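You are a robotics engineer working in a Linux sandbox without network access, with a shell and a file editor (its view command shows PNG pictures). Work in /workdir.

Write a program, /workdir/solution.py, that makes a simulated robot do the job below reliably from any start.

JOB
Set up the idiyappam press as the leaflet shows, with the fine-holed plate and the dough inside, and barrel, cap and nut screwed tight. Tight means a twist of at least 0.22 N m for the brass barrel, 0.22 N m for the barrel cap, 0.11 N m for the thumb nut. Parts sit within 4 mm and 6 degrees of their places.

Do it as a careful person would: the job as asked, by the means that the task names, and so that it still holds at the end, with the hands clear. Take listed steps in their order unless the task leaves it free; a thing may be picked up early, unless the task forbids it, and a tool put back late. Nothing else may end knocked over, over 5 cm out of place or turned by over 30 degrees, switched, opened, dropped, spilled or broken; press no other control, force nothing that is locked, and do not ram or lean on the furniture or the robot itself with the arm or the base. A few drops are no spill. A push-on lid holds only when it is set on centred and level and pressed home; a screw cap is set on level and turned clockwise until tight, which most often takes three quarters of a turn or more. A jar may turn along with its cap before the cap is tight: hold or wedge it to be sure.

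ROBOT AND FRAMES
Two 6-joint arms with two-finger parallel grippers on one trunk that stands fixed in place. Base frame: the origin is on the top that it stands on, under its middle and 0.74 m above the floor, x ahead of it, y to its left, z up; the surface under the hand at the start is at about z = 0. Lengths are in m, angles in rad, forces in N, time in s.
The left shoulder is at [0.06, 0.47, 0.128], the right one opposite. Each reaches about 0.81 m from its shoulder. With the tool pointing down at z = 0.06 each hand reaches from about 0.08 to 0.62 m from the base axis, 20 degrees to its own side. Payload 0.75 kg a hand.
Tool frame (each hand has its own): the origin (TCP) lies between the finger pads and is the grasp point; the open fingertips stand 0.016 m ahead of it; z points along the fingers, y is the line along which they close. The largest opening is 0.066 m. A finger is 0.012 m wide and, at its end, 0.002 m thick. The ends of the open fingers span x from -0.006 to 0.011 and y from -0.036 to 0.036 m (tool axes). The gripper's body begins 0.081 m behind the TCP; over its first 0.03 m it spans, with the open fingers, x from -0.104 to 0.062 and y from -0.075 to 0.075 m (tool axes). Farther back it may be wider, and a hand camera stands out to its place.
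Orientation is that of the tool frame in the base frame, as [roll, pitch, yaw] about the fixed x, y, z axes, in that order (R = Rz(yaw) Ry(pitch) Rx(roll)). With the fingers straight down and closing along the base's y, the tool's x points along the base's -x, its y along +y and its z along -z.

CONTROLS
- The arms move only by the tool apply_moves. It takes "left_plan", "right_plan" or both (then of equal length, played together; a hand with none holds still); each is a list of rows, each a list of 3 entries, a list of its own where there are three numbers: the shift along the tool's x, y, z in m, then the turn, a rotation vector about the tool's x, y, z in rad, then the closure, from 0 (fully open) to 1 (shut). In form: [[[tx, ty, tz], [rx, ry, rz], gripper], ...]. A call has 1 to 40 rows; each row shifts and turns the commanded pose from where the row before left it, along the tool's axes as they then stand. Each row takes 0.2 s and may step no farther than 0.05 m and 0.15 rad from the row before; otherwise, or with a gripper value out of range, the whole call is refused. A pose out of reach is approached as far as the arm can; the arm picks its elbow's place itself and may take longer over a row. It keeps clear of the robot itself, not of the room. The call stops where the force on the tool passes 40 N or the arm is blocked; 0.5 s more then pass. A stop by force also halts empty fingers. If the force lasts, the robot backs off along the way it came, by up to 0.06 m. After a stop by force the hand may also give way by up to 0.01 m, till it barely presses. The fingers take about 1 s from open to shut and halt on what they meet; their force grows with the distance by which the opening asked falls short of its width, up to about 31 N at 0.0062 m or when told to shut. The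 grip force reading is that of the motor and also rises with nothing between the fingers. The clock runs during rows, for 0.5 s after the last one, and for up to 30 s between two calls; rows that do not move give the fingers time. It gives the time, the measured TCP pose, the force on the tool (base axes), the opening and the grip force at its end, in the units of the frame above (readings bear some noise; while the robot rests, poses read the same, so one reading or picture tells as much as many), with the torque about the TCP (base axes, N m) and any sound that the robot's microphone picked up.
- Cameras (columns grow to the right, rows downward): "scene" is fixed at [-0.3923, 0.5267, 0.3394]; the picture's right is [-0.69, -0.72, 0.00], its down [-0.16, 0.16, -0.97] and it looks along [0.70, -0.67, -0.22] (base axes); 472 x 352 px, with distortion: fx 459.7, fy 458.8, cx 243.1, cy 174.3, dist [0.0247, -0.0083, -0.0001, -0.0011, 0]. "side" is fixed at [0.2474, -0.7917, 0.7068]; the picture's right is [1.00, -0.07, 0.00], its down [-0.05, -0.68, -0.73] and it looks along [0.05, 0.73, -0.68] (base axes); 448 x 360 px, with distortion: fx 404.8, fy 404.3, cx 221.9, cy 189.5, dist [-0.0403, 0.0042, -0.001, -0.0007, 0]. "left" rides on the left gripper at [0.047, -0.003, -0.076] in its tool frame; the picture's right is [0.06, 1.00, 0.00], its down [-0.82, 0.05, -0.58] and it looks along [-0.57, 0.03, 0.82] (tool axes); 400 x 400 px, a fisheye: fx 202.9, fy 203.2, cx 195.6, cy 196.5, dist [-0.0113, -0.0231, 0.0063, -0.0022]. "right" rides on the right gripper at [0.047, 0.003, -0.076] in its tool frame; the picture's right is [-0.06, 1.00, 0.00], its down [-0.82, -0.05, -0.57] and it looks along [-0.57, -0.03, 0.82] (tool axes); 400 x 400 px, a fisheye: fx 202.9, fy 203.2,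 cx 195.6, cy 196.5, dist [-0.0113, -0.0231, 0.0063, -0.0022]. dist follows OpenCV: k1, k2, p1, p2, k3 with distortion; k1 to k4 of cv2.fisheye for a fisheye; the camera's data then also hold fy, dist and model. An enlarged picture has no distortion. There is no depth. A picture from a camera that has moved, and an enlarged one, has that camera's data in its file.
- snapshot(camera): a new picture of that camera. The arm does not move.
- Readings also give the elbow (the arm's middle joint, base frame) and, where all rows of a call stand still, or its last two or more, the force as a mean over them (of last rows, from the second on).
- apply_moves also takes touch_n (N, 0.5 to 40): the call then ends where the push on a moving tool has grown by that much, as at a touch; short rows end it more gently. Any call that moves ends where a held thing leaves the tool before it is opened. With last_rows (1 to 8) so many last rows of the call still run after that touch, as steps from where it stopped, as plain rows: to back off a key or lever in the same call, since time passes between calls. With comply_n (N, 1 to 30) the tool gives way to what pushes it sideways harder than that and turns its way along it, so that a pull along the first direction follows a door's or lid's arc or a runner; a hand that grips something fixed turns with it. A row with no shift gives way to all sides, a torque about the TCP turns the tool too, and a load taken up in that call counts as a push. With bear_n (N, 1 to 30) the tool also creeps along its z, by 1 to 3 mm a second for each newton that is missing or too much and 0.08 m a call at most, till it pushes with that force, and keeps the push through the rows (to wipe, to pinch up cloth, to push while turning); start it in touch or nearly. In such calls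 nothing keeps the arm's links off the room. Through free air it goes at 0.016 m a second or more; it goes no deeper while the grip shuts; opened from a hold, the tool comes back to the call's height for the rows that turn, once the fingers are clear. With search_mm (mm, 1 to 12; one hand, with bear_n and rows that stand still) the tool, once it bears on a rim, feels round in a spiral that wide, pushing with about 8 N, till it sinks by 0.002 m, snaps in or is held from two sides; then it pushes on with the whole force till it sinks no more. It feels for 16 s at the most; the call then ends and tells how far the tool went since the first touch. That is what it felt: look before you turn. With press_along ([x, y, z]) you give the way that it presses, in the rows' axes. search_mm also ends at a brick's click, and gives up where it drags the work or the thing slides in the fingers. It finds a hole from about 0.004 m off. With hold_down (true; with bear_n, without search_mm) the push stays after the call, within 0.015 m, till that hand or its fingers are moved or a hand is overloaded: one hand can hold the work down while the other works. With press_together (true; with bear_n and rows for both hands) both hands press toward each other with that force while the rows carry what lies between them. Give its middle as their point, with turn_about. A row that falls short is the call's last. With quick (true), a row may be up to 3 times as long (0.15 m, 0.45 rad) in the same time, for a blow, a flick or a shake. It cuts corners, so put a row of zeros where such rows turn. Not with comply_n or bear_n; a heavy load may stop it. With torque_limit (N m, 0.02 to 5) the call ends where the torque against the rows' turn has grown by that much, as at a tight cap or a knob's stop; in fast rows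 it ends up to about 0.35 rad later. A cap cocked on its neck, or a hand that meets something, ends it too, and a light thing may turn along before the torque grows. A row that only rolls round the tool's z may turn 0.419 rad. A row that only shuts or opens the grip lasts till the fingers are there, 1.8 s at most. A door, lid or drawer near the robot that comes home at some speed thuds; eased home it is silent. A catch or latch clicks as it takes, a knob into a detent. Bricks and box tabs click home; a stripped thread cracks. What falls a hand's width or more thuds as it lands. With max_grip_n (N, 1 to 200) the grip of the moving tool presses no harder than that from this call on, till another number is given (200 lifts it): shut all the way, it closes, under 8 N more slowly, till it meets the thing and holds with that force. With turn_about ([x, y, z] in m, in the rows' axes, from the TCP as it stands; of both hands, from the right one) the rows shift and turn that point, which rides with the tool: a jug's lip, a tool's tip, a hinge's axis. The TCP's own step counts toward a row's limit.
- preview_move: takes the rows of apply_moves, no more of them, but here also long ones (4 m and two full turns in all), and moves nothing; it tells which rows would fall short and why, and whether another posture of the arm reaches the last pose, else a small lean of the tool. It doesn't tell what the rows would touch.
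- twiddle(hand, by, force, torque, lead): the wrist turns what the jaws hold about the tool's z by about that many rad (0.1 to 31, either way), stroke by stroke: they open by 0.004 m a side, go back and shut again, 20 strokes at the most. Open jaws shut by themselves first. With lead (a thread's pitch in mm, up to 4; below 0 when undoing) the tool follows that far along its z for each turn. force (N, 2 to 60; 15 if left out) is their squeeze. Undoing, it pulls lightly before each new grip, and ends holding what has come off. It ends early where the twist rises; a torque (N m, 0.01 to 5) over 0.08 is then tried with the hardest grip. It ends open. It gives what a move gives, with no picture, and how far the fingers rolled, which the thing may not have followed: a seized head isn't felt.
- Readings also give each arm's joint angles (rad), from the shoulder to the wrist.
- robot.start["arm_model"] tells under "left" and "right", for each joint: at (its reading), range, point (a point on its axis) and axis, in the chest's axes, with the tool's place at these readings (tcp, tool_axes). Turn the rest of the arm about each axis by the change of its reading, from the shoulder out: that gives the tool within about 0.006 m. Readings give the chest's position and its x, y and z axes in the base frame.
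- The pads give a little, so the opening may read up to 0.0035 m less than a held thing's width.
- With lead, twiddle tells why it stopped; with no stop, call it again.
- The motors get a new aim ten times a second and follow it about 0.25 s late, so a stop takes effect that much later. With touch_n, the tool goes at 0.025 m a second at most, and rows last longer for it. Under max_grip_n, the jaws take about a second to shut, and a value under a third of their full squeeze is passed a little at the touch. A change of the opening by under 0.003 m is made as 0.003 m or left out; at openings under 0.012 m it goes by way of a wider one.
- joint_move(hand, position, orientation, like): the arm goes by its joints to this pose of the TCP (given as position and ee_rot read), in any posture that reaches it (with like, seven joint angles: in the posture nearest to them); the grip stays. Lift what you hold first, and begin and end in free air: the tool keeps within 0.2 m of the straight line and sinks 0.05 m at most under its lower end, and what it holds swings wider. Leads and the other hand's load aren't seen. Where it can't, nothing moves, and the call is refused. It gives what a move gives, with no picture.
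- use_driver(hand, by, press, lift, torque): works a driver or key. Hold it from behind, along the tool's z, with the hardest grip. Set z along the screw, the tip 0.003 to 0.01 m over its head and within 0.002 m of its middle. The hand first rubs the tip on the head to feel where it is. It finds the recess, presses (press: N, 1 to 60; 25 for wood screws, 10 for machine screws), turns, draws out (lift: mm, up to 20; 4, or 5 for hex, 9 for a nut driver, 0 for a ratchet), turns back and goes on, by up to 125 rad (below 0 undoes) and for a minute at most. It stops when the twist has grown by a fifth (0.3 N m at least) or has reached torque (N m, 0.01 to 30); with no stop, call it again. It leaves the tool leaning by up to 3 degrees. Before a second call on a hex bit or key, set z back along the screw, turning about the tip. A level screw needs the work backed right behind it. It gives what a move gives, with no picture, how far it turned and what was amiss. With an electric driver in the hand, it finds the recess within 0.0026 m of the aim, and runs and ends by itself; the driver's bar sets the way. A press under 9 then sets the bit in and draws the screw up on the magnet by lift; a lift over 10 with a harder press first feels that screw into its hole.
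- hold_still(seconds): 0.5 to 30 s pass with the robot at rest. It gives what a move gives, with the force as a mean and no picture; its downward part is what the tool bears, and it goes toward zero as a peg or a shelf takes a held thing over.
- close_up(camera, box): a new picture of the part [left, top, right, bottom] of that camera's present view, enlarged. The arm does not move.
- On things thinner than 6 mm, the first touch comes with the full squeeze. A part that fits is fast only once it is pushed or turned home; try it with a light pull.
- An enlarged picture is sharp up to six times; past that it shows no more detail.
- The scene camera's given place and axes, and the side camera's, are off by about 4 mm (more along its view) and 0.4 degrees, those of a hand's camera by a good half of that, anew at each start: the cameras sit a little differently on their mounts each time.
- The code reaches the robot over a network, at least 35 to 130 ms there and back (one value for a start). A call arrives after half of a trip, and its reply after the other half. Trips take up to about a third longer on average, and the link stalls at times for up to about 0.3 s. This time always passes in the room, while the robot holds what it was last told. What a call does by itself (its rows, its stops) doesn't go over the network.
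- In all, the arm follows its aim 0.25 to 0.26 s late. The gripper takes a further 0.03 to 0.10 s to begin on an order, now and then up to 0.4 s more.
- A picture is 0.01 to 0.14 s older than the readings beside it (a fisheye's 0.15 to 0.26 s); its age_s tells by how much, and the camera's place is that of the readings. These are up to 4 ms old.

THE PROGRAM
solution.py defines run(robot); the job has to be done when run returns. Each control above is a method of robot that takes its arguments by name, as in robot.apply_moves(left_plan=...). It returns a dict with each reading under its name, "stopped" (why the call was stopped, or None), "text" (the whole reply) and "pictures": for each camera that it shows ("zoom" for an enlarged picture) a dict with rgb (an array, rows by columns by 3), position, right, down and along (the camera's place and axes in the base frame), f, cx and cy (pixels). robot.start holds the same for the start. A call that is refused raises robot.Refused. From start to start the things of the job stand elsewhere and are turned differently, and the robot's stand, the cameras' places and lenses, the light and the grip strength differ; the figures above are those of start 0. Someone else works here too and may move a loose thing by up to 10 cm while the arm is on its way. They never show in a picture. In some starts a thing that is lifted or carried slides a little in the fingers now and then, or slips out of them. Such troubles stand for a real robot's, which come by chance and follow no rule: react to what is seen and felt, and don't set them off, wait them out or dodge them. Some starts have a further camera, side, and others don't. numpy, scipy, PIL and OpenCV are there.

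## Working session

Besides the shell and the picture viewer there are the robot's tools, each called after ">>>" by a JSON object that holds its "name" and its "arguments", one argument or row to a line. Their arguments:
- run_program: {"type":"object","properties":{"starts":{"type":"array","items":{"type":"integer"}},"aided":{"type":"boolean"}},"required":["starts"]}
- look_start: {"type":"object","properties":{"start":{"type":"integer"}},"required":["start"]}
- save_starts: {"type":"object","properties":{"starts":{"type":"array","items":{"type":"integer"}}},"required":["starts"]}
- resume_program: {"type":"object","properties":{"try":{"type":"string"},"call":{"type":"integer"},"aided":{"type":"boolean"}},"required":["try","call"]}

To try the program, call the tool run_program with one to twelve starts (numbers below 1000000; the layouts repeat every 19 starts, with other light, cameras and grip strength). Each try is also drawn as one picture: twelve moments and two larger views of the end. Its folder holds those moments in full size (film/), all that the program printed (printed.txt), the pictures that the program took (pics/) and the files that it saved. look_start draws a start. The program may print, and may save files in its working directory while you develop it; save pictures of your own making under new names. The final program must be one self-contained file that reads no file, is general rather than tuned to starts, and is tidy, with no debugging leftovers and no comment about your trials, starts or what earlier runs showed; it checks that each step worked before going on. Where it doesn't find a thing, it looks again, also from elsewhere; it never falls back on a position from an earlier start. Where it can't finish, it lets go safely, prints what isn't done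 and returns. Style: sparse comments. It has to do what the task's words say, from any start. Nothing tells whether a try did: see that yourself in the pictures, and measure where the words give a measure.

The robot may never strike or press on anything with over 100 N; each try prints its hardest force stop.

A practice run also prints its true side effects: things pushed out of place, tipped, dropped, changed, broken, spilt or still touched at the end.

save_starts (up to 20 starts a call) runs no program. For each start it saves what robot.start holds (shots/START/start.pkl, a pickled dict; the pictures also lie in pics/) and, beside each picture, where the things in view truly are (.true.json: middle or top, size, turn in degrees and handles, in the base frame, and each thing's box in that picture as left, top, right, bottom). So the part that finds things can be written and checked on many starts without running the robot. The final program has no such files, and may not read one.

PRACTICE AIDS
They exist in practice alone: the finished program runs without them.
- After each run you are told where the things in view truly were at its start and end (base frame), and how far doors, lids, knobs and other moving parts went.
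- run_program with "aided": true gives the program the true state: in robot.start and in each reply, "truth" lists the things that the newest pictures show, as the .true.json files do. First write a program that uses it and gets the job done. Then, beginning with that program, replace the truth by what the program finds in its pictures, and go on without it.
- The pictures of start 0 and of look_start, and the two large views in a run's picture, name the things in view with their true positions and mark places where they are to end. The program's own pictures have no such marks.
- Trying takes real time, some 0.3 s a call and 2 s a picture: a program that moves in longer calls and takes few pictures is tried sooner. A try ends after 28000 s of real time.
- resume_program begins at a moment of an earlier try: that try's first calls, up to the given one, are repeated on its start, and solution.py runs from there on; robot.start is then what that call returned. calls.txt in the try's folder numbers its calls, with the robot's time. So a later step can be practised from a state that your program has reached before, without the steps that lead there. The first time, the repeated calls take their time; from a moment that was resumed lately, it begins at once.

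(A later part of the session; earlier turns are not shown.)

```bash
cd /workdir && ls src dev && wc -l src/*.py && cat src/a_math.py src/b_shapes.py src/c_things.py
```

```text
dev:
__pycache__
build.py
cal005.pkl
cal011.pkl
caps.py
cmd.py
end.py
jn.py
kin.py
kin0.py
layouts.py
lg.py
mont.py
non.py
nuts.py
o_a.py
o_b.py
o_c.py
o_d.py
o_dev.py
o_e.py
o_log.py
o_survey.py
o_t.py
o_x.py
off.py
rd.py
sl.py
src_v1
sv.py
t1.py
t10.py
t11.py
t12.py
t13.py
t14.py
t15.py
t16.py
t17.py
t18.py
t19.py
t2.py
t20.py
t21.py
t22.py
t23.py
t24.py
t25.py
t3.py
t30.py
t31.py
t32.py
t33.py
t4.py
t40.py
t41.py
t42.py
t43.py
t44.py
t45.py
t46.py
t47.py
t48.py
t5.py
t50.py
t6.py
t60.py
t61.py
t62.py
t7.py
t8.py
t9.py
tq.py
vis0.py
zs.py
zt.py

src:
a_math.py
b_shapes.py
c_things.py
d_view.py
e_arm.py
f_room.py
g_find.py
h_cell.py
i_plan.py
j_job.py
  121 src/a_math.py
  148 src/b_shapes.py
  119 src/c_things.py
  158 src/d_view.py
  190 src/e_arm.py
  117 src/f_room.py
  178 src/g_find.py
  190 src/h_cell.py
  102 src/i_plan.py
  467 src/j_job.py
 1790 total
"""Sets up the idiyappam press: plate, barrel, dough, plunger, cap, handle and nut, in the leaflet's order.

Things are found and measured by fitting their shapes to the hand cameras' pictures. Poses are 4 x 4 matrices in
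the base frame, in metres; shapes are written in millimetres.
"""
import contextlib
import functools
import itertools

import cv2
import numpy as np
from scipy.optimize import least_squares
from scipy.spatial import KDTree
from scipy.spatial.transform import Rotation

MM = 0.001
DEG = np.pi / 180
UP = np.array([0.0, 0.0, 1.0])
norm, inverse = np.linalg.norm, np.linalg.inv


class Trouble(Exception):
    """A step did not work out."""


# ---------------------------------------------------------------- geometry

def rot_x(a):
    c, s = np.cos(a), np.sin(a)
    return np.array([[1, 0, 0], [0, c, -s], [0, s, c]])


def rot_y(a):
    c, s = np.cos(a), np.sin(a)
    return np.array([[c, 0, s], [0, 1, 0], [-s, 0, c]])


def rot_z(a):
    c, s = np.cos(a), np.sin(a)
    return np.array([[c, -s, 0], [s, c, 0], [0, 0, 1]])


def rot_exp(w):
    return cv2.Rodrigues(np.array(w, float))[0]


def rot_log(R):
    return Rotation.from_matrix(R).as_rotvec()


def pose(p=(0, 0, 0), R=None):
    T = np.eye(4)
    T[:3, 3] = p
    if R is not None:
        T[:3, :3] = R
    return T


def spin(a):
    return pose(R=rot_z(a))


def apply(T, P):
    return np.asarray(P) @ T[:3, :3].T + T[:3, 3]


def nudge(T, x):
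    """Shifts T by x[:3] and turns it about its own origin by x[3:], both in the outer frame's axes."""
    return pose(T[:3, 3] + x[:3], rot_exp(x[3:]) @ T[:3, :3])


def gap(A, B):
    """The nudge that takes B to A."""
    return np.r_[A[:3, 3] - B[:3, 3], rot_log(A[:3, :3] @ B[:3, :3].T)]


def shifted(T, d):
    return pose(T[:3, 3] + d, T[:3, :3])


def backed(T, distance):
    return shifted(T, -distance * T[:3, 2])


def unit(v):
    return v / (norm(v, axis=-1, keepdims=True) + 1e-12)


def wrap(a, period=2 * np.pi):
    return (a + period / 2) % period - period / 2


def swing(a, b):
    """The least rotation that takes direction a to direction b."""
    w = np.cross(a, b)
    if norm(w) < 1e-9:
        return np.eye(3) if a @ b > 0 else rot_exp(np.pi * unit(np.cross(a, [0.3, 0.5, 0.8])))
    return rot_exp(unit(w) * np.arctan2(norm(w), a @ b))


def heading(v):
    return np.arctan2(v[1], v[0])


def lean(T):
    return np.arccos(np.clip(T[2, 2], -1, 1))


def apart(A, B):
    return norm(A[:2, 3] - B[:2, 3])


def around(n):
    return np.arange(n) * 2 * np.pi / n


def line(A, B, step):
    """Poses on the straight way from A to B, without A."""
    d = gap(B, A)
    n = int(max(norm(d[:3]) / step, norm(d[3:]) / 0.12)) + 1
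    return [nudge(A, d * k / n) for k in range(1, n + 1)]


# ---------------------------------------------------------------- shapes

def segment(a, b, normal, step):
    n = max(2, int(norm(b - a) / step))
    t = (np.arange(n)[:, None] + 0.5) / n
    return a + t * (b - a), np.tile(unit(b - a), (n, 1)), np.tile(normal, (n, 1)), np.ones(n)


def circle(radius, step):
    a = around(max(8, int(2 * np.pi * radius / step)))
    return np.c_[np.cos(a), np.sin(a), 0 * a]


class Lathe:
    """A body of revolution: a closed, anticlockwise outline of (r, z); a third entry weights a faint edge."""

    def __init__(self, outline):
        self.P = np.array([p[:2] for p in outline], float) * MM
        self.weight = np.array([p[2] if len(p) > 2 else 1.0 for p in outline]) * (self.P[:, 0] > 0)
        self.D = np.roll(self.P, -1, 0) - self.P
        self.N = unit(self.D[:, ::-1] * [1, -1])

    def surface(self, step):
        rings = [p + t * d for p, d in zip(self.P, self.D) for t in np.arange(0, 1, step / norm(d))]
        return np.concatenate([r * circle(r, step) + z * UP for r, z in rings if r > 0])

    def edges(self, eye, step):
        out = []
        corner = unit(self.N + np.roll(self.N, 1, 0))
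        for (r, z), (nr, nz), w in zip(self.P, corner, self.weight):
            if w > 0:
                e = circle(r, step)
                out.append((r * e + z * UP, np.cross(UP, e), nr * e + nz * UP, np.full(len(e), w)))
        for (r, z), (dr, dz), (nr, nz) in zip(self.P, self.D, self.N):
            k = (r * nr - nz * (eye[2] - z)) / (nr * np.hypot(eye[0], eye[1]) + 1e-12)
            if nr > 0.2 and abs(k) < 1 and abs(dz) > 2 * MM:
                for a in heading(eye) + np.arccos(k) * np.array([-1, 1]):
                    e = np.array([np.cos(a), np.sin(a), 0])
                    out.append(segment(r * e + z * UP, (r + dr) * e + (z + dz) * UP, nr * e + nz * UP, step))
        return out

    def hit(self, O, V):
        """How far along each ray O + t V it first meets the surface."""
        first = np.full(len(O), np.inf)
        a0, b0, c0 = (V[:, :2] ** 2).sum(1), (O[:, :2] * V[:, :2]).sum(1), (O[:, :2] ** 2).sum(1)
        for (r, z), (dr, dz) in zip(self.P, self.D):
            if abs(dz) < 1e-7:
                t = (z - O[:, 2]) / (V[:, 2] + 1e-15)
                rr = c0 + t * (2 * b0 + t * a0)
                ok = (t > 0) & (rr >= min(r, r + dr) ** 2) & (rr <= max(r, r + dr) ** 2)
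                first = np.where(ok, np.minimum(first, t), first)
            elif r > 0 or dr > 0:
                u, v = r + dr / dz * (O[:, 2] - z), dr / dz * V[:, 2]
                a, b, c = a0 - v * v + 1e-15, b0 - u * v, c0 - u * u
                disc = b * b - a * c
                for t in (-b + np.sqrt(np.maximum(disc, 0)) * np.array([[-1], [1]])) / a:
                    s = (O[:, 2] + t * V[:, 2] - z) / dz
                    first = np.where((disc > 0) & (t > 0) & (s >= 0) & (s <= 1), np.minimum(first, t), first)
        return first


class Block:
    """A box between two corners, with an optional square hole along z."""

    def __init__(self, low, high, hole=0.0):
        self.low, self.high, self.hole = np.array(low) * MM, np.array(high) * MM, hole * MM

    def surface(self, step):
        ticks = [np.linspace(a, b, int((b - a) / step) + 2) for a, b in zip(self.low, self.high)]
        return np.stack(np.meshgrid(*ticks), -1).reshape(-1, 3)

    def edges(self, eye, step):
        out = []
        boxes = [(self.low, self.high, 1, step)]
        if self.hole:
            h = self.hole / 2
            boxes.append((np.array([-h, -h, self.low[2]]), np.array([h, h, self.high[2]]), -1, step / 2))
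        for low, high, side, ds in boxes:
            for axis in range(3):
                for signs in itertools.product((-1, 1), repeat=2):
                    n = np.insert(np.array(signs, float), axis, 0)
                    a, b = np.where(n > 0, high, low), np.where(n < 0, low, high)
                    out.append(segment(a, b, unit(n * [side, side, 1]), ds))
        return out

    def hit(self, O, V):
        V = np.where(np.abs(V) < 1e-9, 1e-9, V)
        a, b = (self.low - O) / V, (self.high - O) / V
        enter, leave = np.maximum(np.minimum(a, b).max(1), 0), np.maximum(a, b).min(1)
        ok = leave > enter
        if self.hole:
            ends = [np.abs((O + t[:, None] * V)[:, :2]).max(1) < self.hole / 2 for t in (enter, leave)]
            ok &= ~(ends[0] & ends[1])
        return np.where(ok, enter, np.inf)


class Wire:
    """Bare edges from corner to corner."""

    def __init__(self, corners):
        self.corners = np.array(corners) * MM

    def surface(self, step):
        return self.corners

    def edges(self, eye, step):
        return [segment(a, b, UP, step) for a, b in zip(self.corners, self.corners[1:])]

    def hit(self, O, V):
        return np.full(len(O), np.inf)


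def rod(a, b, radius):
    a, b = np.array(a, float), np.array(b, float)
    length = norm(b - a)
    return Lathe([(0, 0), (radius, 0, 0), (radius, length, 0), (0, length)]), pose(a * MM, swing(UP, unit(b - a)))


class Shape:
    """Solids, each alone or paired with its pose in the shape's frame."""

    def __init__(self, *solids, grain=9):
        self.solids = [s if isinstance(s, tuple) else (s, np.eye(4)) for s in solids]
        self.pieces = [apply(T, solid.surface(grain * MM)) for solid, T in self.solids]
        self.points = np.concatenate(self.pieces)
        self.middle = (self.points.min(0) + self.points.max(0)) / 2
        self.radius = norm(self.points - self.middle, axis=1).max() + 2 * MM
        self.tree = KDTree(self.points)

    def edges(self, eye, step):
        """Points, tangents, outward normals and weights of the creases and outlines."""
        parts = []
        for solid, T in self.solids:
            R = T[:3, :3].T
            parts += [(apply(T, p), t @ R, n @ R, w) for p, t, n, w in solid.edges(apply(inverse(T), eye), step)]
        return [np.concatenate(column) for column in zip(*parts)]

    def hit(self, T, O, V):
        """The first hit along each ray, with the shape standing at T."""
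        O, V = np.broadcast_to(apply(inverse(T), O), V.shape), V @ T[:3, :3]
        first = np.full(len(V), np.inf)
        near = norm(np.cross(self.middle - O, unit(V)), axis=1) < self.radius
        if near.any():
            first[near] = np.min([solid.hit(apply(inverse(S), O[near]), V[near] @ inverse(S)[:3, :3].T)
                                  for solid, S in self.solids], axis=0)
        return first


# ---------------------------------------------------------------- things

RING = Lathe([(62, 1), (80, 1), (80, 9, 0.5), (78, 11, 0.5), (62, 11)])
HEAD = Lathe([(19, 51), (36, 51), (36, 60), (27.5, 60, 0.2), (27.5, 71, 0.6), (26.5, 72, 0.6), (24.6, 72), (24.6, 68),
              (19, 68)])
LEGS = [rod(rot_z(a) @ upper, rot_z(a) @ lower, 4.9) for a in around(3) + np.pi / 2
        for upper, lower in (((37, 0, 53), (61, 0, 43.5)), ((68, 0, 32), (71, 0, 12)))]
PLATE = Lathe([(0, 0), (22, 0), (23, 1), (23, 7), (22, 8), (0, 8)])
BARREL = Lathe([(29, 0), (31.5, 0), (31.5, 19), (29.5, 21), (24.5, 21, 0.5), (24.5, 79), (23.5, 80, 0.6),
                (22, 80, 0.6), (21, 79), (21, 16.6), (29, 16.6)])
DOUGH = Lathe([(0, 0), (16.1, 0), (19.35, 3), (19.35, 42), (16.1, 45), (0, 45)])
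DISC = Lathe([(0, 0), (19.4, 0), (20.35, 0.9), (20.35, 8.65), (6, 11.8), (0, 11.8)])
STEM = [Lathe([(0, 11.8), (6, 11.8, 0), (6, 78), (0, 78)]), Block((-3.48, -3.48, 78), (3.48, 3.48, 91.9)),
        Lathe([(0, 91.9), (2.97, 91.9, 0), (2.97, 103.5, 0.5), (2, 105), (0, 105)])]
CAP = Lathe([(26, 0), (28.5, 0), (28.5, 15.5), (27, 17), (12, 17, 0.5), (12, 23), (11, 24), (6.6, 24), (6.6, 14),
             (26, 14)])
HANDLE = Block((-69.7, -11.9, 0.2), (69.7, 11.9, 15.8), hole=8.3)
NUT = Lathe([(0, 12), (3.2, 12, 0), (3.2, 1.2), (4.5, 0), (14.05, 0), (14.05, 12), (11, 16.1, 0.3), (0, 19)])
BOARD = Block((-117.5, -30, 0), (117.5, 30, 12))
SAUCER = Lathe([(0, 0), (30, 0, 0), (48, 9.5, 0.5), (47.5, 11), (30, 4.5, 0.3), (0, 4.5)])
SHEET = Block((-210, 0, 0), (210, 2, 326)), pose((0, -0.0965, 0), rot_x(-35.7 * DEG))
OPENING, FINGER_REACH = 0.066, 0.016
FINGER_END = np.array([(-2 * MM, 0, FINGER_REACH), (9 * MM, 0, FINGER_REACH)])
SAUCER_FLOOR, PEG_TOP, PEGS = 4.5 * MM, 22 * MM, (0, -0.08, 0.08)


class Thing:
    """A thing on the table; patch is the part of it that has its colour, period its symmetry about its axis."""

    def __init__(self, name, colour, patch, others=(), period=0.0, grain=9):
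        self.name, self.colour, self.period = name, colour, period
        self.patch, self.shape = Shape(*patch, grain=grain), Shape(*patch, *others, grain=grain)
        self.rests = [np.eye(4)]
        self.T = None

    def add_rests(self, *tilts):
        for tilt in tilts:
            T = pose(R=rot_y(tilt * DEG))
            middle = apply(T, self.shape.middle)
            self.rests.append(shifted(T, -np.r_[middle[:2], apply(T, self.shape.points)[:, 2].min()]))

    def centre(self, T=None):
        return apply(self.T if T is None else T, self.shape.middle)


class Part(Thing):
    """A thing that is handled; it ends `seat` above the table.

    It is gripped across `width` at `height` on its axis, with the fingertips down to `tips`, and put on with
    the hand leaning by `slant` degrees at the most; the hand is clear of it `away` farther back. An arm lifts it
    up to `reach` from its shoulder.
    A thread is given as the height at which it starts, its pitch and the twist that makes it tight.
    """

    def __init__(self, name, colour, patch, others=(), *, seat, width, height, tips, slant=0, away=60, squeeze=200,
                 give=5, rim=0, reach=0.75, thread=(0, 0, 0), period=0.0, tilts=()):
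        super().__init__(name, colour, patch, others, period)
        self.seat, self.width, self.height, self.tips = seat * MM, width * MM, height * MM, tips * MM
        self.slant, self.away, self.squeeze, self.give, self.rim = slant * DEG, away * MM, squeeze, give * MM, rim * MM
        self.rise, self.pitch, self.torque = thread[0] * MM, thread[1] * MM, thread[2]
        self.opening = min(OPENING, self.width + 22 * MM)
        self.length = self.shape.points[:, 2].max()
        self.reach, self.host = reach, None
        self.add_rests(*tilts)

    def grip(self, turn, tilt):
        """The tool's pose in the part's frame."""
        height, depth = self.height, FINGER_REACH - (self.height - self.tips)
        if abs(tilt) > 40 * DEG:
            height, depth = min(height, 0.56 * self.length), min(depth + 2 * MM, 11 * MM)
        beside = 3 * MM if tilt or (self.slant and not self.torque) else 0
        return spin(turn) @ pose(height * UP, rot_y(np.pi + tilt)) @ pose((-beside, 0, -depth))

    def drop(self, G):
        """How far above its seat the part is let go: on its thread, or so that the fingers stay off a rim."""
        tips = apply(G, FINGER_END)[:, 2].min()
        return max(self.rim + 1.5 * MM - tips - self.seat, self.rise)

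    def fills(self, width):
        return -self.give < width - self.width < 2.5 * MM


class Kit:
    """Everything on the table. The parts are listed in the order in which they go on, each lined up on its host."""

    def __init__(self):
        self.stand = Part("stand", "brass", [HEAD, *LEGS], [RING], seat=0, width=55, height=67.5, tips=62.5,
                          period=2 * np.pi / 3)
        self.plate = Part("fine-holed plate", "brass", [PLATE], seat=68, width=46, height=6, tips=3.5, slant=15,
                          rim=72)
        self.barrel = Part("barrel", "brass", [BARREL], seat=60, width=49, height=65, tips=55, slant=75, reach=0.62,
                           thread=(8, 3.2, 0.22), tilts=(96.9, 180))
        self.dough = Part("dough", "white", [DOUGH], seat=76, width=38.7, height=36, tips=30, slant=30, squeeze=3,
                          give=12, rim=140, tilts=(90,))
        self.plunger = Part("plunger", "brass", [DISC], STEM, seat=121, width=12, height=66, tips=58, slant=30,
                            period=np.pi / 2, tilts=(100.5,))
        self.cap = Part("cap", "brass", [CAP], seat=128, width=57, height=11.5, tips=7, away=96,
                        thread=(8, 3.2, 0.22), tilts=(90, 180))
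        self.handle = Part("handle", "wood", [HANDLE], seat=199, width=24, height=9, tips=4, away=35, period=np.pi)
        self.nut = Part("nut", "brass", [NUT], seat=215, width=28.4, height=8, tips=4, slant=30, away=22,
                        thread=(5.5, 1, 0.11), tilts=(90, 180))
        self.parts = [self.plate, self.barrel, self.dough, self.plunger, self.cap, self.handle, self.nut]
        for part, host in zip(self.parts, [self.stand] * 2 + [self.barrel] * 3 + [self.plunger, self.handle]):
            part.host = host
        self.leaflet = Thing("leaflet", "pale", [SHEET], grain=16)
        self.rest = Thing("plate rest", "warm", [BOARD], period=np.pi)
        self.saucer = Thing("saucer", "steel", [SAUCER])
        self.dish = Thing("dough on its saucer", "white", [rod((0, 0, 48), (0, 0, 49), 17)],
                          [SAUCER, (DOUGH, pose(SAUCER_FLOOR * UP))])
        self.spares = [Thing("spare plate", "brass", [PLATE]) for _ in range(2)]
        self.things = [self.stand, *self.parts, self.leaflet, self.rest, self.saucer, *self.spares]

    def press(self, parts):
        """The stand with these parts on it, as one thing."""
        brass = [(solid, pose(part.seat * UP) @ T) for part in (self.stand, *parts) if part.colour == "brass"
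                 for solid, T in part.patch.solids]
        return Thing("press", "brass", brass, [RING], self.stand.period)
```

```bash
cd /workdir && cat src/d_view.py src/e_arm.py
```

```text
# ---------------------------------------------------------------- pictures

# Convex pieces of the finger on the +y side, y counted from its pad.
FINGER = [np.array(piece) * MM for piece in (
    [(8.5, 0, 16), (-1.3, 0, 16), (8.5, 2, 16), (-1.3, 2, 16), (19.5, 6, -37), (19.5, 25, -37), (-27, 7, -55)],
    [(22, 7, -40), (26, 7, -50), (26, 32, -50), (24, 32, -60), (24, 7, -60), (20, 32, -37), (-27, 7, -55),
     (-13, 6, -71), (10, 32, -71)])]
FINGERTIP = np.array([(-10.6, 2.46, -10), (-1.29, -0.15, 15.62), (8.52, -0.06, 15.87), (8.37, 1.53, 16.29),
                      (13.7, 12.9, -10)])
FINE = (3, 2, 1.4, 1, 0.8)
WIDE = (12, 8, 5, *FINE)


class View:
    """A hand camera's picture, with the arm's joint angles and opening at that time."""

    def __init__(self, picture, arm):
        self.rgb, self.arm, self.q, self.width = picture["rgb"], arm, arm.q, arm.width
        self.size = np.array(self.rgb.shape[1::-1])
        self.focal = np.array([picture["f"], picture.get("fy", picture["f"])])
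        self.middle = np.array([picture["cx"], picture["cy"]])
        self.fisheye = np.array(picture["dist"]) if picture.get("model") == "fisheye" else None
        lab = cv2.cvtColor(self.rgb.astype(np.float32) / 255, cv2.COLOR_RGB2Lab)
        self.lab = cv2.GaussianBlur(lab, (0, 0), 0.7)
        self.gx, self.gy = cv2.Scharr(self.lab, -1, 1, 0) / 32, cv2.Scharr(self.lab, -1, 0, 1) / 32
        self.place()
        hue, saturation, value = cv2.split(cv2.cvtColor(self.rgb.astype(np.float32) / 255, cv2.COLOR_RGB2HSV))
        warm = (saturation > 0.45) & (value > 0.1) & (hue > 5) & (hue < 65)
        light = self.lab[..., 0]
        table = np.percentile(light[self.free], 40) if self.free.any() else 0
        nearby = cv2.medianBlur(light.astype(np.uint8), min(int(self.focal[0] / 4) * 2 + 1, 255))
        self.colours = {"brass": warm & (hue > 30), "wood": warm & (hue <= 30), "warm": warm,
                        "pale": (light > table + 14) & (saturation < 0.3),
                        "steel": (light > np.maximum(nearby + 4, table + 9)) & (saturation < 0.3),
                        "white": (light > np.maximum(nearby + 17, table + 24)) & (saturation < 0.3)}

    def place(self):
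        """Sets the camera's pose and the mask of usable pixels from the arm's present calibration."""
        self.tool = self.arm.tool_at(self.q)
        self.T = self.tool @ self.arm.mount
        self.eye = self.T[:3, 3]
        free = np.ones(self.rgb.shape[:2], np.uint8)
        for piece, side in itertools.product(FINGER, (-1, 1)):
            corners = (piece + [0, self.width / 2, 0]) * [1, side, 1]
            uv = self.project(apply(self.tool, corners))
            cv2.fillConvexPoly(free, cv2.convexHull(np.clip(uv, -3e4, 3e4).astype(np.int32)), 0)
        free = cv2.erode(free, np.ones((3, 3), np.uint8), iterations=int(2 + self.focal[0] / 100))
        self.free = free > 0
        if self.fisheye is not None:
            rows, columns = np.indices(free.shape)
            self.free &= (np.hypot(columns - self.middle[0], rows - self.middle[1]) < 205) & (rows < 340)

    def project(self, P):
        P = (P - self.eye) @ self.T[:3, :3]
        if self.fisheye is None:
            return P[:, :2] / np.maximum(P[:, 2:], MM) * self.focal + self.middle
        r = np.hypot(P[:, 0], P[:, 1]) + 1e-12
        angle = np.minimum(np.arctan2(r, P[:, 2]), 1.5)
        bent = angle * np.polyval(np.r_[self.fisheye[::-1], 1], angle ** 2)
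        return P[:, :2] * (bent / r)[:, None] * self.focal + self.middle

    def rays(self, uv):
        xy = (uv - self.middle) / self.focal
        if self.fisheye is not None:
            xy = cv2.fisheye.undistortPoints(xy[None], np.eye(3), self.fisheye)[0]
        return unit(np.c_[xy, np.ones(len(xy))]) @ self.T[:3, :3].T

    def at_height(self, uv, z):
        rays = self.rays(np.reshape(uv, (-1, 2)))
        return self.eye + rays * (z - self.eye[2]) / np.minimum(rays[:, 2:], -1e-3)

    def sample(self, mask, uv):
        inside = ((uv > 3) & (uv < self.size - 4)).all(1)
        u, v = np.where(inside[:, None], uv, 0).round().astype(int).T
        return inside & mask[v, u]

    def edges_near(self, P, tangents, reach):
        """For each point, the offsets and strengths of the picture's edges that run along its tangent."""
        uv = self.project(P)
        along = unit(self.project(P + tangents * 1e-4) - uv)
        across = along[:, ::-1] * [1, -1]
        d = np.arange(-reach, reach + 0.1, 0.5)
        gx = gy = 0
        for k in (-1.2, 0, 1.2):
            where = (uv[:, None] + d[:, None] * across[:, None] + k * along[:, None]).astype(np.float32)
            gx = gx + cv2.remap(self.gx, where, None, cv2.INTER_CUBIC) / 3
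            gy = gy + cv2.remap(self.gy, where, None, cv2.INTER_CUBIC) / 3
        slope, stray = (norm(gx * e[:, 0, None, None] + gy * e[:, 1, None, None], axis=2) for e in (across, along))
        a, b, c = slope[:, :-2], slope[:, 1:-1], slope[:, 2:]
        peak = np.where((b > a) & (b >= c) & (b > 2 * stray[:, 1:-1]), b, 0)
        offset = d[1:-1] + 0.25 * (a - c) / np.minimum(a - 2 * b + c, -1e-6)
        best = np.argsort(-peak, 1)[:, :4]
        peak = np.take_along_axis(peak, best, 1)
        return uv, across, np.take_along_axis(offset, best, 1), peak ** 2 / (peak ** 2 + 4)

    def visible_edges(self, shape, T, hiders):
        step = 5 * norm(apply(T, shape.middle) - self.eye) / self.focal[0]
        X, tangents, normals, weights = shape.edges(apply(inverse(T), self.eye), step)
        P = apply(T, X + 0.15 * MM * normals)
        seen = self.sample(self.free, self.project(P))
        for other, S in [(shape, T), *hiders]:
            seen[seen] = other.hit(S, P[seen], self.eye - P[seen]) > 1
        return X[seen], tangents[seen], weights[seen]


class Fit:
    """Moves a shape till its edges lie on those in the views.

    spread is how far it may stray from the guess, in shifts and turns along the given axes.
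    """

    def __init__(self, views, shape, guess, spread, hiders=(), blurs=FINE, axes=np.eye(3)):
        self.T, self.quality = guess, 0.0
        root = np.kron(np.eye(2), axes) / spread
        for blur in blurs:
            found = [edges for edges in (self.edges(view, shape, hiders, blur) for view in views) if edges]
            if not found:
                self.quality = 0.0
                return
            J, weights, offsets, strengths = (np.concatenate(column) for column in zip(*found))
            step, back = np.zeros(6), gap(guess, self.T)
            prior = root @ root.T * max(weights.sum() / 10, 1)  # the edge points' errors go together
            for _ in range(8):
                vote = strengths * np.exp(-0.5 * ((offsets - (J @ step)[:, None]) / blur) ** 2)
                total = vote.sum(1)
                trust = weights * total / (total + 0.15)
                weighted = J * trust[:, None] / blur ** 2
                self.information = J.T @ weighted
                wanted = (vote * offsets).sum(1) / (total + 1e-9)
                step = np.linalg.solve(self.information + prior, weighted.T @ wanted + prior @ back)
            self.T, self.quality = nudge(self.T, step), trust.sum() / weights.sum()

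    def edges(self, view, shape, hiders, blur):
        """How the shape's visible edge points move across the picture with its pose, and the edges near them."""
        X, tangents, weights = view.visible_edges(shape, self.T, hiders)
        if len(X) < 6:
            return None
        P = apply(self.T, X)
        uv, across, offsets, strengths = view.edges_near(P, tangents @ self.T[:3, :3].T, int(2.5 * blur + 2))
        G = np.stack([((view.project(P + e * 1e-5) - uv) * across).sum(1) / 1e-5 for e in np.eye(3)], 1)
        return np.c_[G, np.cross(P - self.T[:3, 3], G)], weights, offsets, strengths


def best_fit(views, shape, guess, spread, hiders=(), axes=np.eye(3), good=0.7):
    """Fits from the guess and from poses round it, till one fit is good."""
    steps = np.kron(np.eye(2), axes) * spread
    loosest = [steps[:, i] for i in np.argsort(-norm(steps, axis=0) * ([1] * 3 + [shape.radius] * 2 + [0]))[:3]]
    tries = [(0, FINE), (0, WIDE[2:]), (0, WIDE)] + [(k * d, WIDE[1:]) for d in loosest for k in (-0.6, 0.6)]
    best = None
    for step, blurs in tries:
        fit = Fit(views, shape, nudge(guess, step + np.zeros(6)), spread, hiders, blurs, axes)
        if best is None or fit.quality > best.quality:
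            best = fit
        if best.quality > good:
            break
    return best


# ---------------------------------------------------------------- arms

UPPER_ARM, FOREARM, HAND, ELBOW_BEND = 0.3059, 0.300, 0.1997, 0.196
JOINT_LOW = np.array([-1.3, -1.75, 0.45, -2.98, 0.15, -2.98])
JOINT_HIGH = np.array([1.322, 1.17, 3.0, 2.98, 2.16, 2.98])
SLACK = np.array([0.025, 0.05, 0.2, 0.12, 0.12, 0.12])
DOWN = rot_y(np.pi)


def camera_pose(picture):
    axes = np.array([picture["right"], picture["down"], picture["along"]]).T
    return pose(picture["position"], Rotation.from_matrix(axes).as_matrix())


class Arm:
    """One arm. Joint angles are as read; tool poses are true ones, by way of the calibration."""

    def __init__(self, robot, side):
        self.robot, self.side, self.sign = robot, side, 1 if side == "right" else -1
        self.shoulder = np.array([0.06, -0.47 * self.sign, 0.128])
        self.offsets = np.zeros(6)
        self.aim, self.mate = None, None
        self.lead, self.trim = np.zeros(6), np.zeros(6)
        self.closure, self.load, self.in_hand, self.taken_from = 0.0, None, None, None
        self.read(robot.start)
        self.lens = robot.start["pictures"][side]
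        self.mount, self.seen_mount = inverse(self.tool) @ camera_pose(self.lens), None

    def chain(self, q):
        """Elbow, wrist and tool pose at the joint angles q."""
        base = rot_z(self.sign * q[0])
        fore = base @ rot_y(q[1] + q[2])
        elbow = self.shoulder + UPPER_ARM * (base @ rot_y(q[1] + ELBOW_BEND))[:, 2]
        wrist = elbow + FOREARM * fore[:, 2]
        R = fore @ rot_z(self.sign * q[3]) @ rot_y(q[4]) @ rot_z(self.sign * q[5])
        return elbow, wrist, pose(wrist + HAND * R[:, 2], R)

    def angles(self, T):
        w = T[:3, 3] - HAND * T[:3, 2] - self.shoulder
        c = np.clip((w @ w - UPPER_ARM ** 2 - FOREARM ** 2) / (2 * UPPER_ARM * FOREARM), -1, 1)
        bend = np.arccos(c)
        rise = np.arctan2(np.hypot(w[0], w[1]), w[2]) - np.arctan2(FOREARM * np.sin(bend), UPPER_ARM + FOREARM * c)
        M = (rot_z(heading(w)) @ rot_y(rise + bend)).T @ T[:3, :3]
        return np.array([self.sign * heading(w), rise - ELBOW_BEND, bend + ELBOW_BEND,
                         self.sign * heading(M[:, 2]), lean(M), self.sign * np.arctan2(M[2, 1], -M[2, 0])])

    def tool_at(self, q):
        return self.chain(q + self.offsets)[2]

    def reach(self, T, slack=1.0):
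        """The joint angles for the tool pose T, or None."""
        q = self.angles(T) - self.offsets
        return q if ((q > JOINT_LOW + slack * SLACK) & (q < JOINT_HIGH - slack * SLACK)).all() else None

    def read(self, reply):
        self.reply = reply
        R = Rotation.from_euler("xyz", reply[self.side + "_ee_rot"]).as_matrix()
        self.q = self.angles(pose(reply[self.side + "_position"], R))
        self.tool = self.tool_at(self.q)
        self.width = reply[self.side + "_gripper_width"]
        if self.load:
            self.load.T = self.tool @ self.in_hand

    def holding(self, T):
        """The tool pose that has the load at T."""
        return T @ inverse(self.in_hand)

    def pull(self, q):
        """How far the command has to lie beyond q to make up for sag and friction."""
        fore = FOREARM * np.sin(q[1] + q[2])
        span = fore + UPPER_ARM * np.sin(q[1] + ELBOW_BEND)
        sag = np.array([0, -38 * span, -27 * fore, 0, 0, 0])
        friction = np.array([2.5, 3 + 22 * abs(span), 5.2, 2.5, 2.8, 2])
        return (sag + friction * self.lead) * 1e-3 + self.trim

    def take_aim(self):
        """Puts the commanded pose, unknown after a stop, where the arm stands."""
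        self.lead = np.zeros(6)
        q = self.q + self.pull(self.q)
        aim = self.chain(q)[2]
        self.read(self.robot.joint_move(
            hand=self.side, position=aim[:3, 3].tolist(), like=np.insert(q, 2, 0).tolist(),
            orientation=Rotation.from_matrix(aim[:3, :3]).as_euler("xyz").tolist()))
        self.aim = aim

    def play(self, steps, **options):
        """Plays steps in the tool's frame; tells whether the call was stopped."""
        rows = [[S[:3, 3].tolist(), rot_log(S[:3, :3]).tolist(), self.closure] for S in steps]
        aim, self.aim = self.aim, None
        for i in range(0, len(rows), 40):
            self.read(self.robot.apply_moves(**{self.side + "_plan": rows[i:i + 40]}, **options))
            if self.reply["stopped"] or "out of reach" in self.reply["text"]:
                self.mate.aim = None
                return True
        if aim is not None:
            self.aim = functools.reduce(np.matmul, steps, aim)
        return False

    def follow(self, path, rest=0, free=True):
        """Goes through the postures; in free air, what it misses the last one by is learnt."""
        if self.aim is None:
            self.take_aim()
        aims, last = [self.aim], self.q
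        for q in path:
            self.lead = np.clip(self.lead + (q - last) / 0.002, -1, 1)
            last = q
            aims += line(aims[-1], self.chain(q + self.pull(q))[2], 0.048)
        stopped = self.play([inverse(A) @ B for A, B in zip(aims, aims[1:])] + [np.eye(4)] * rest)
        if stopped or np.abs(last - self.q)[:3].max() > 0.08:
            self.aim = None
            raise Trouble(f"the {self.side} arm was stopped on its way")
        if self.load and not self.load.fills(self.width):
            raise Trouble(f"the {self.load.name} has slipped out of the fingers")
        if free:
            self.learn(last, 0.3)

    def learn(self, q, share):
        self.trim += share * np.clip(q - self.q, -0.02, 0.02)

    def relax(self):
        """Eases the command, so that the arm neither pushes nor creeps."""
        self.lead = np.zeros(6)
        self.follow([self.q], free=False)

    def roll(self, angle, step, pitch=0.0, push=0.0, **options):
        """Turns the tool clockwise about its own axis, along a thread; tells whether it was stopped."""
        n = int(abs(angle) / step) + 1
        turns = [pose(pitch * angle / (2 * np.pi * n) * UP, rot_z(angle / n))] * n
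        return self.play([pose(push * UP)] + turns, **options)

    def trace(self, poses, **options):
        path = [self.reach(T, 0) for T in poses]
        if any(q is None for q in path) or np.abs(np.diff([self.q] + path, axis=0)).max() > 0.6:
            raise Trouble(f"the {self.side} arm cannot go straight to its place")
        self.follow(path, **options)

    def slide(self, T, step=0.015, **options):
        self.trace(line(self.tool, T, step), **options)

    def settle(self, T, within, tries=6):
        """Moves to T and corrects till the tool is that near to it, sideways."""
        for _ in range(tries):
            self.slide(T)
            miss = gap(T, self.tool)
            if norm(miss[:3] * [1, 1, 0.5]) < within:
                break

    def drag(self, shift):
        """Slides what is gripped over the table, bearing a part of its weight; gives how far it went."""
        start = self.tool
        aim = shifted(start, 0.006 * UP)
        for _ in range(int(norm(shift) / 0.008) + 6):
            self.trace([aim], free=False)
            left = (shift - gap(self.tool, start)[:3]) * [1, 1, 0]
            if norm(left) < 0.003:
                break
            aim = shifted(aim, left * min(0.8, 0.008 / norm(left)))
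        self.relax()
        return gap(self.tool, start)[:3] * [1, 1, 0]

    def open_to(self, width, rest=0):
        self.closure = float(np.clip(1 - width / OPENING, 0, 1))
        self.play([np.eye(4)] * (1 + rest))

    def shut(self, force):
        self.closure = 1.0
        self.play([np.eye(4)] * 3, max_grip_n=force)

    def snapshot(self):
        return View(self.robot.snapshot(camera=self.side)["pictures"][self.side], self)

    def sight(self, q, P):
        """The share of the points that the camera sees from the posture q, past the fingers and the load."""
        view = View(self.lens, self)
        view.q = q
        view.place()
        clear = self.load.shape.hit(view.tool @ self.in_hand, P, view.eye - P) > 1
        return np.mean(clear & view.sample(view.free, view.project(P)))

    def close_up(self, points, border):
        """An enlarged picture of the points and a border round them."""
        whole = View(self.lens, self)
        uv = whole.project(points)
        border = border * whole.focal[0] / norm(points.mean(0) - whole.eye)
        low = np.clip(uv.min(0) - border, 0, whole.size - 30)
        high = np.clip(uv.max(0) + border, low + 30, whole.size)
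        reply = self.robot.close_up(camera=self.side, box=[int(v) for v in (*low, *high)])
        return View(reply["pictures"]["zoom"], self)
```

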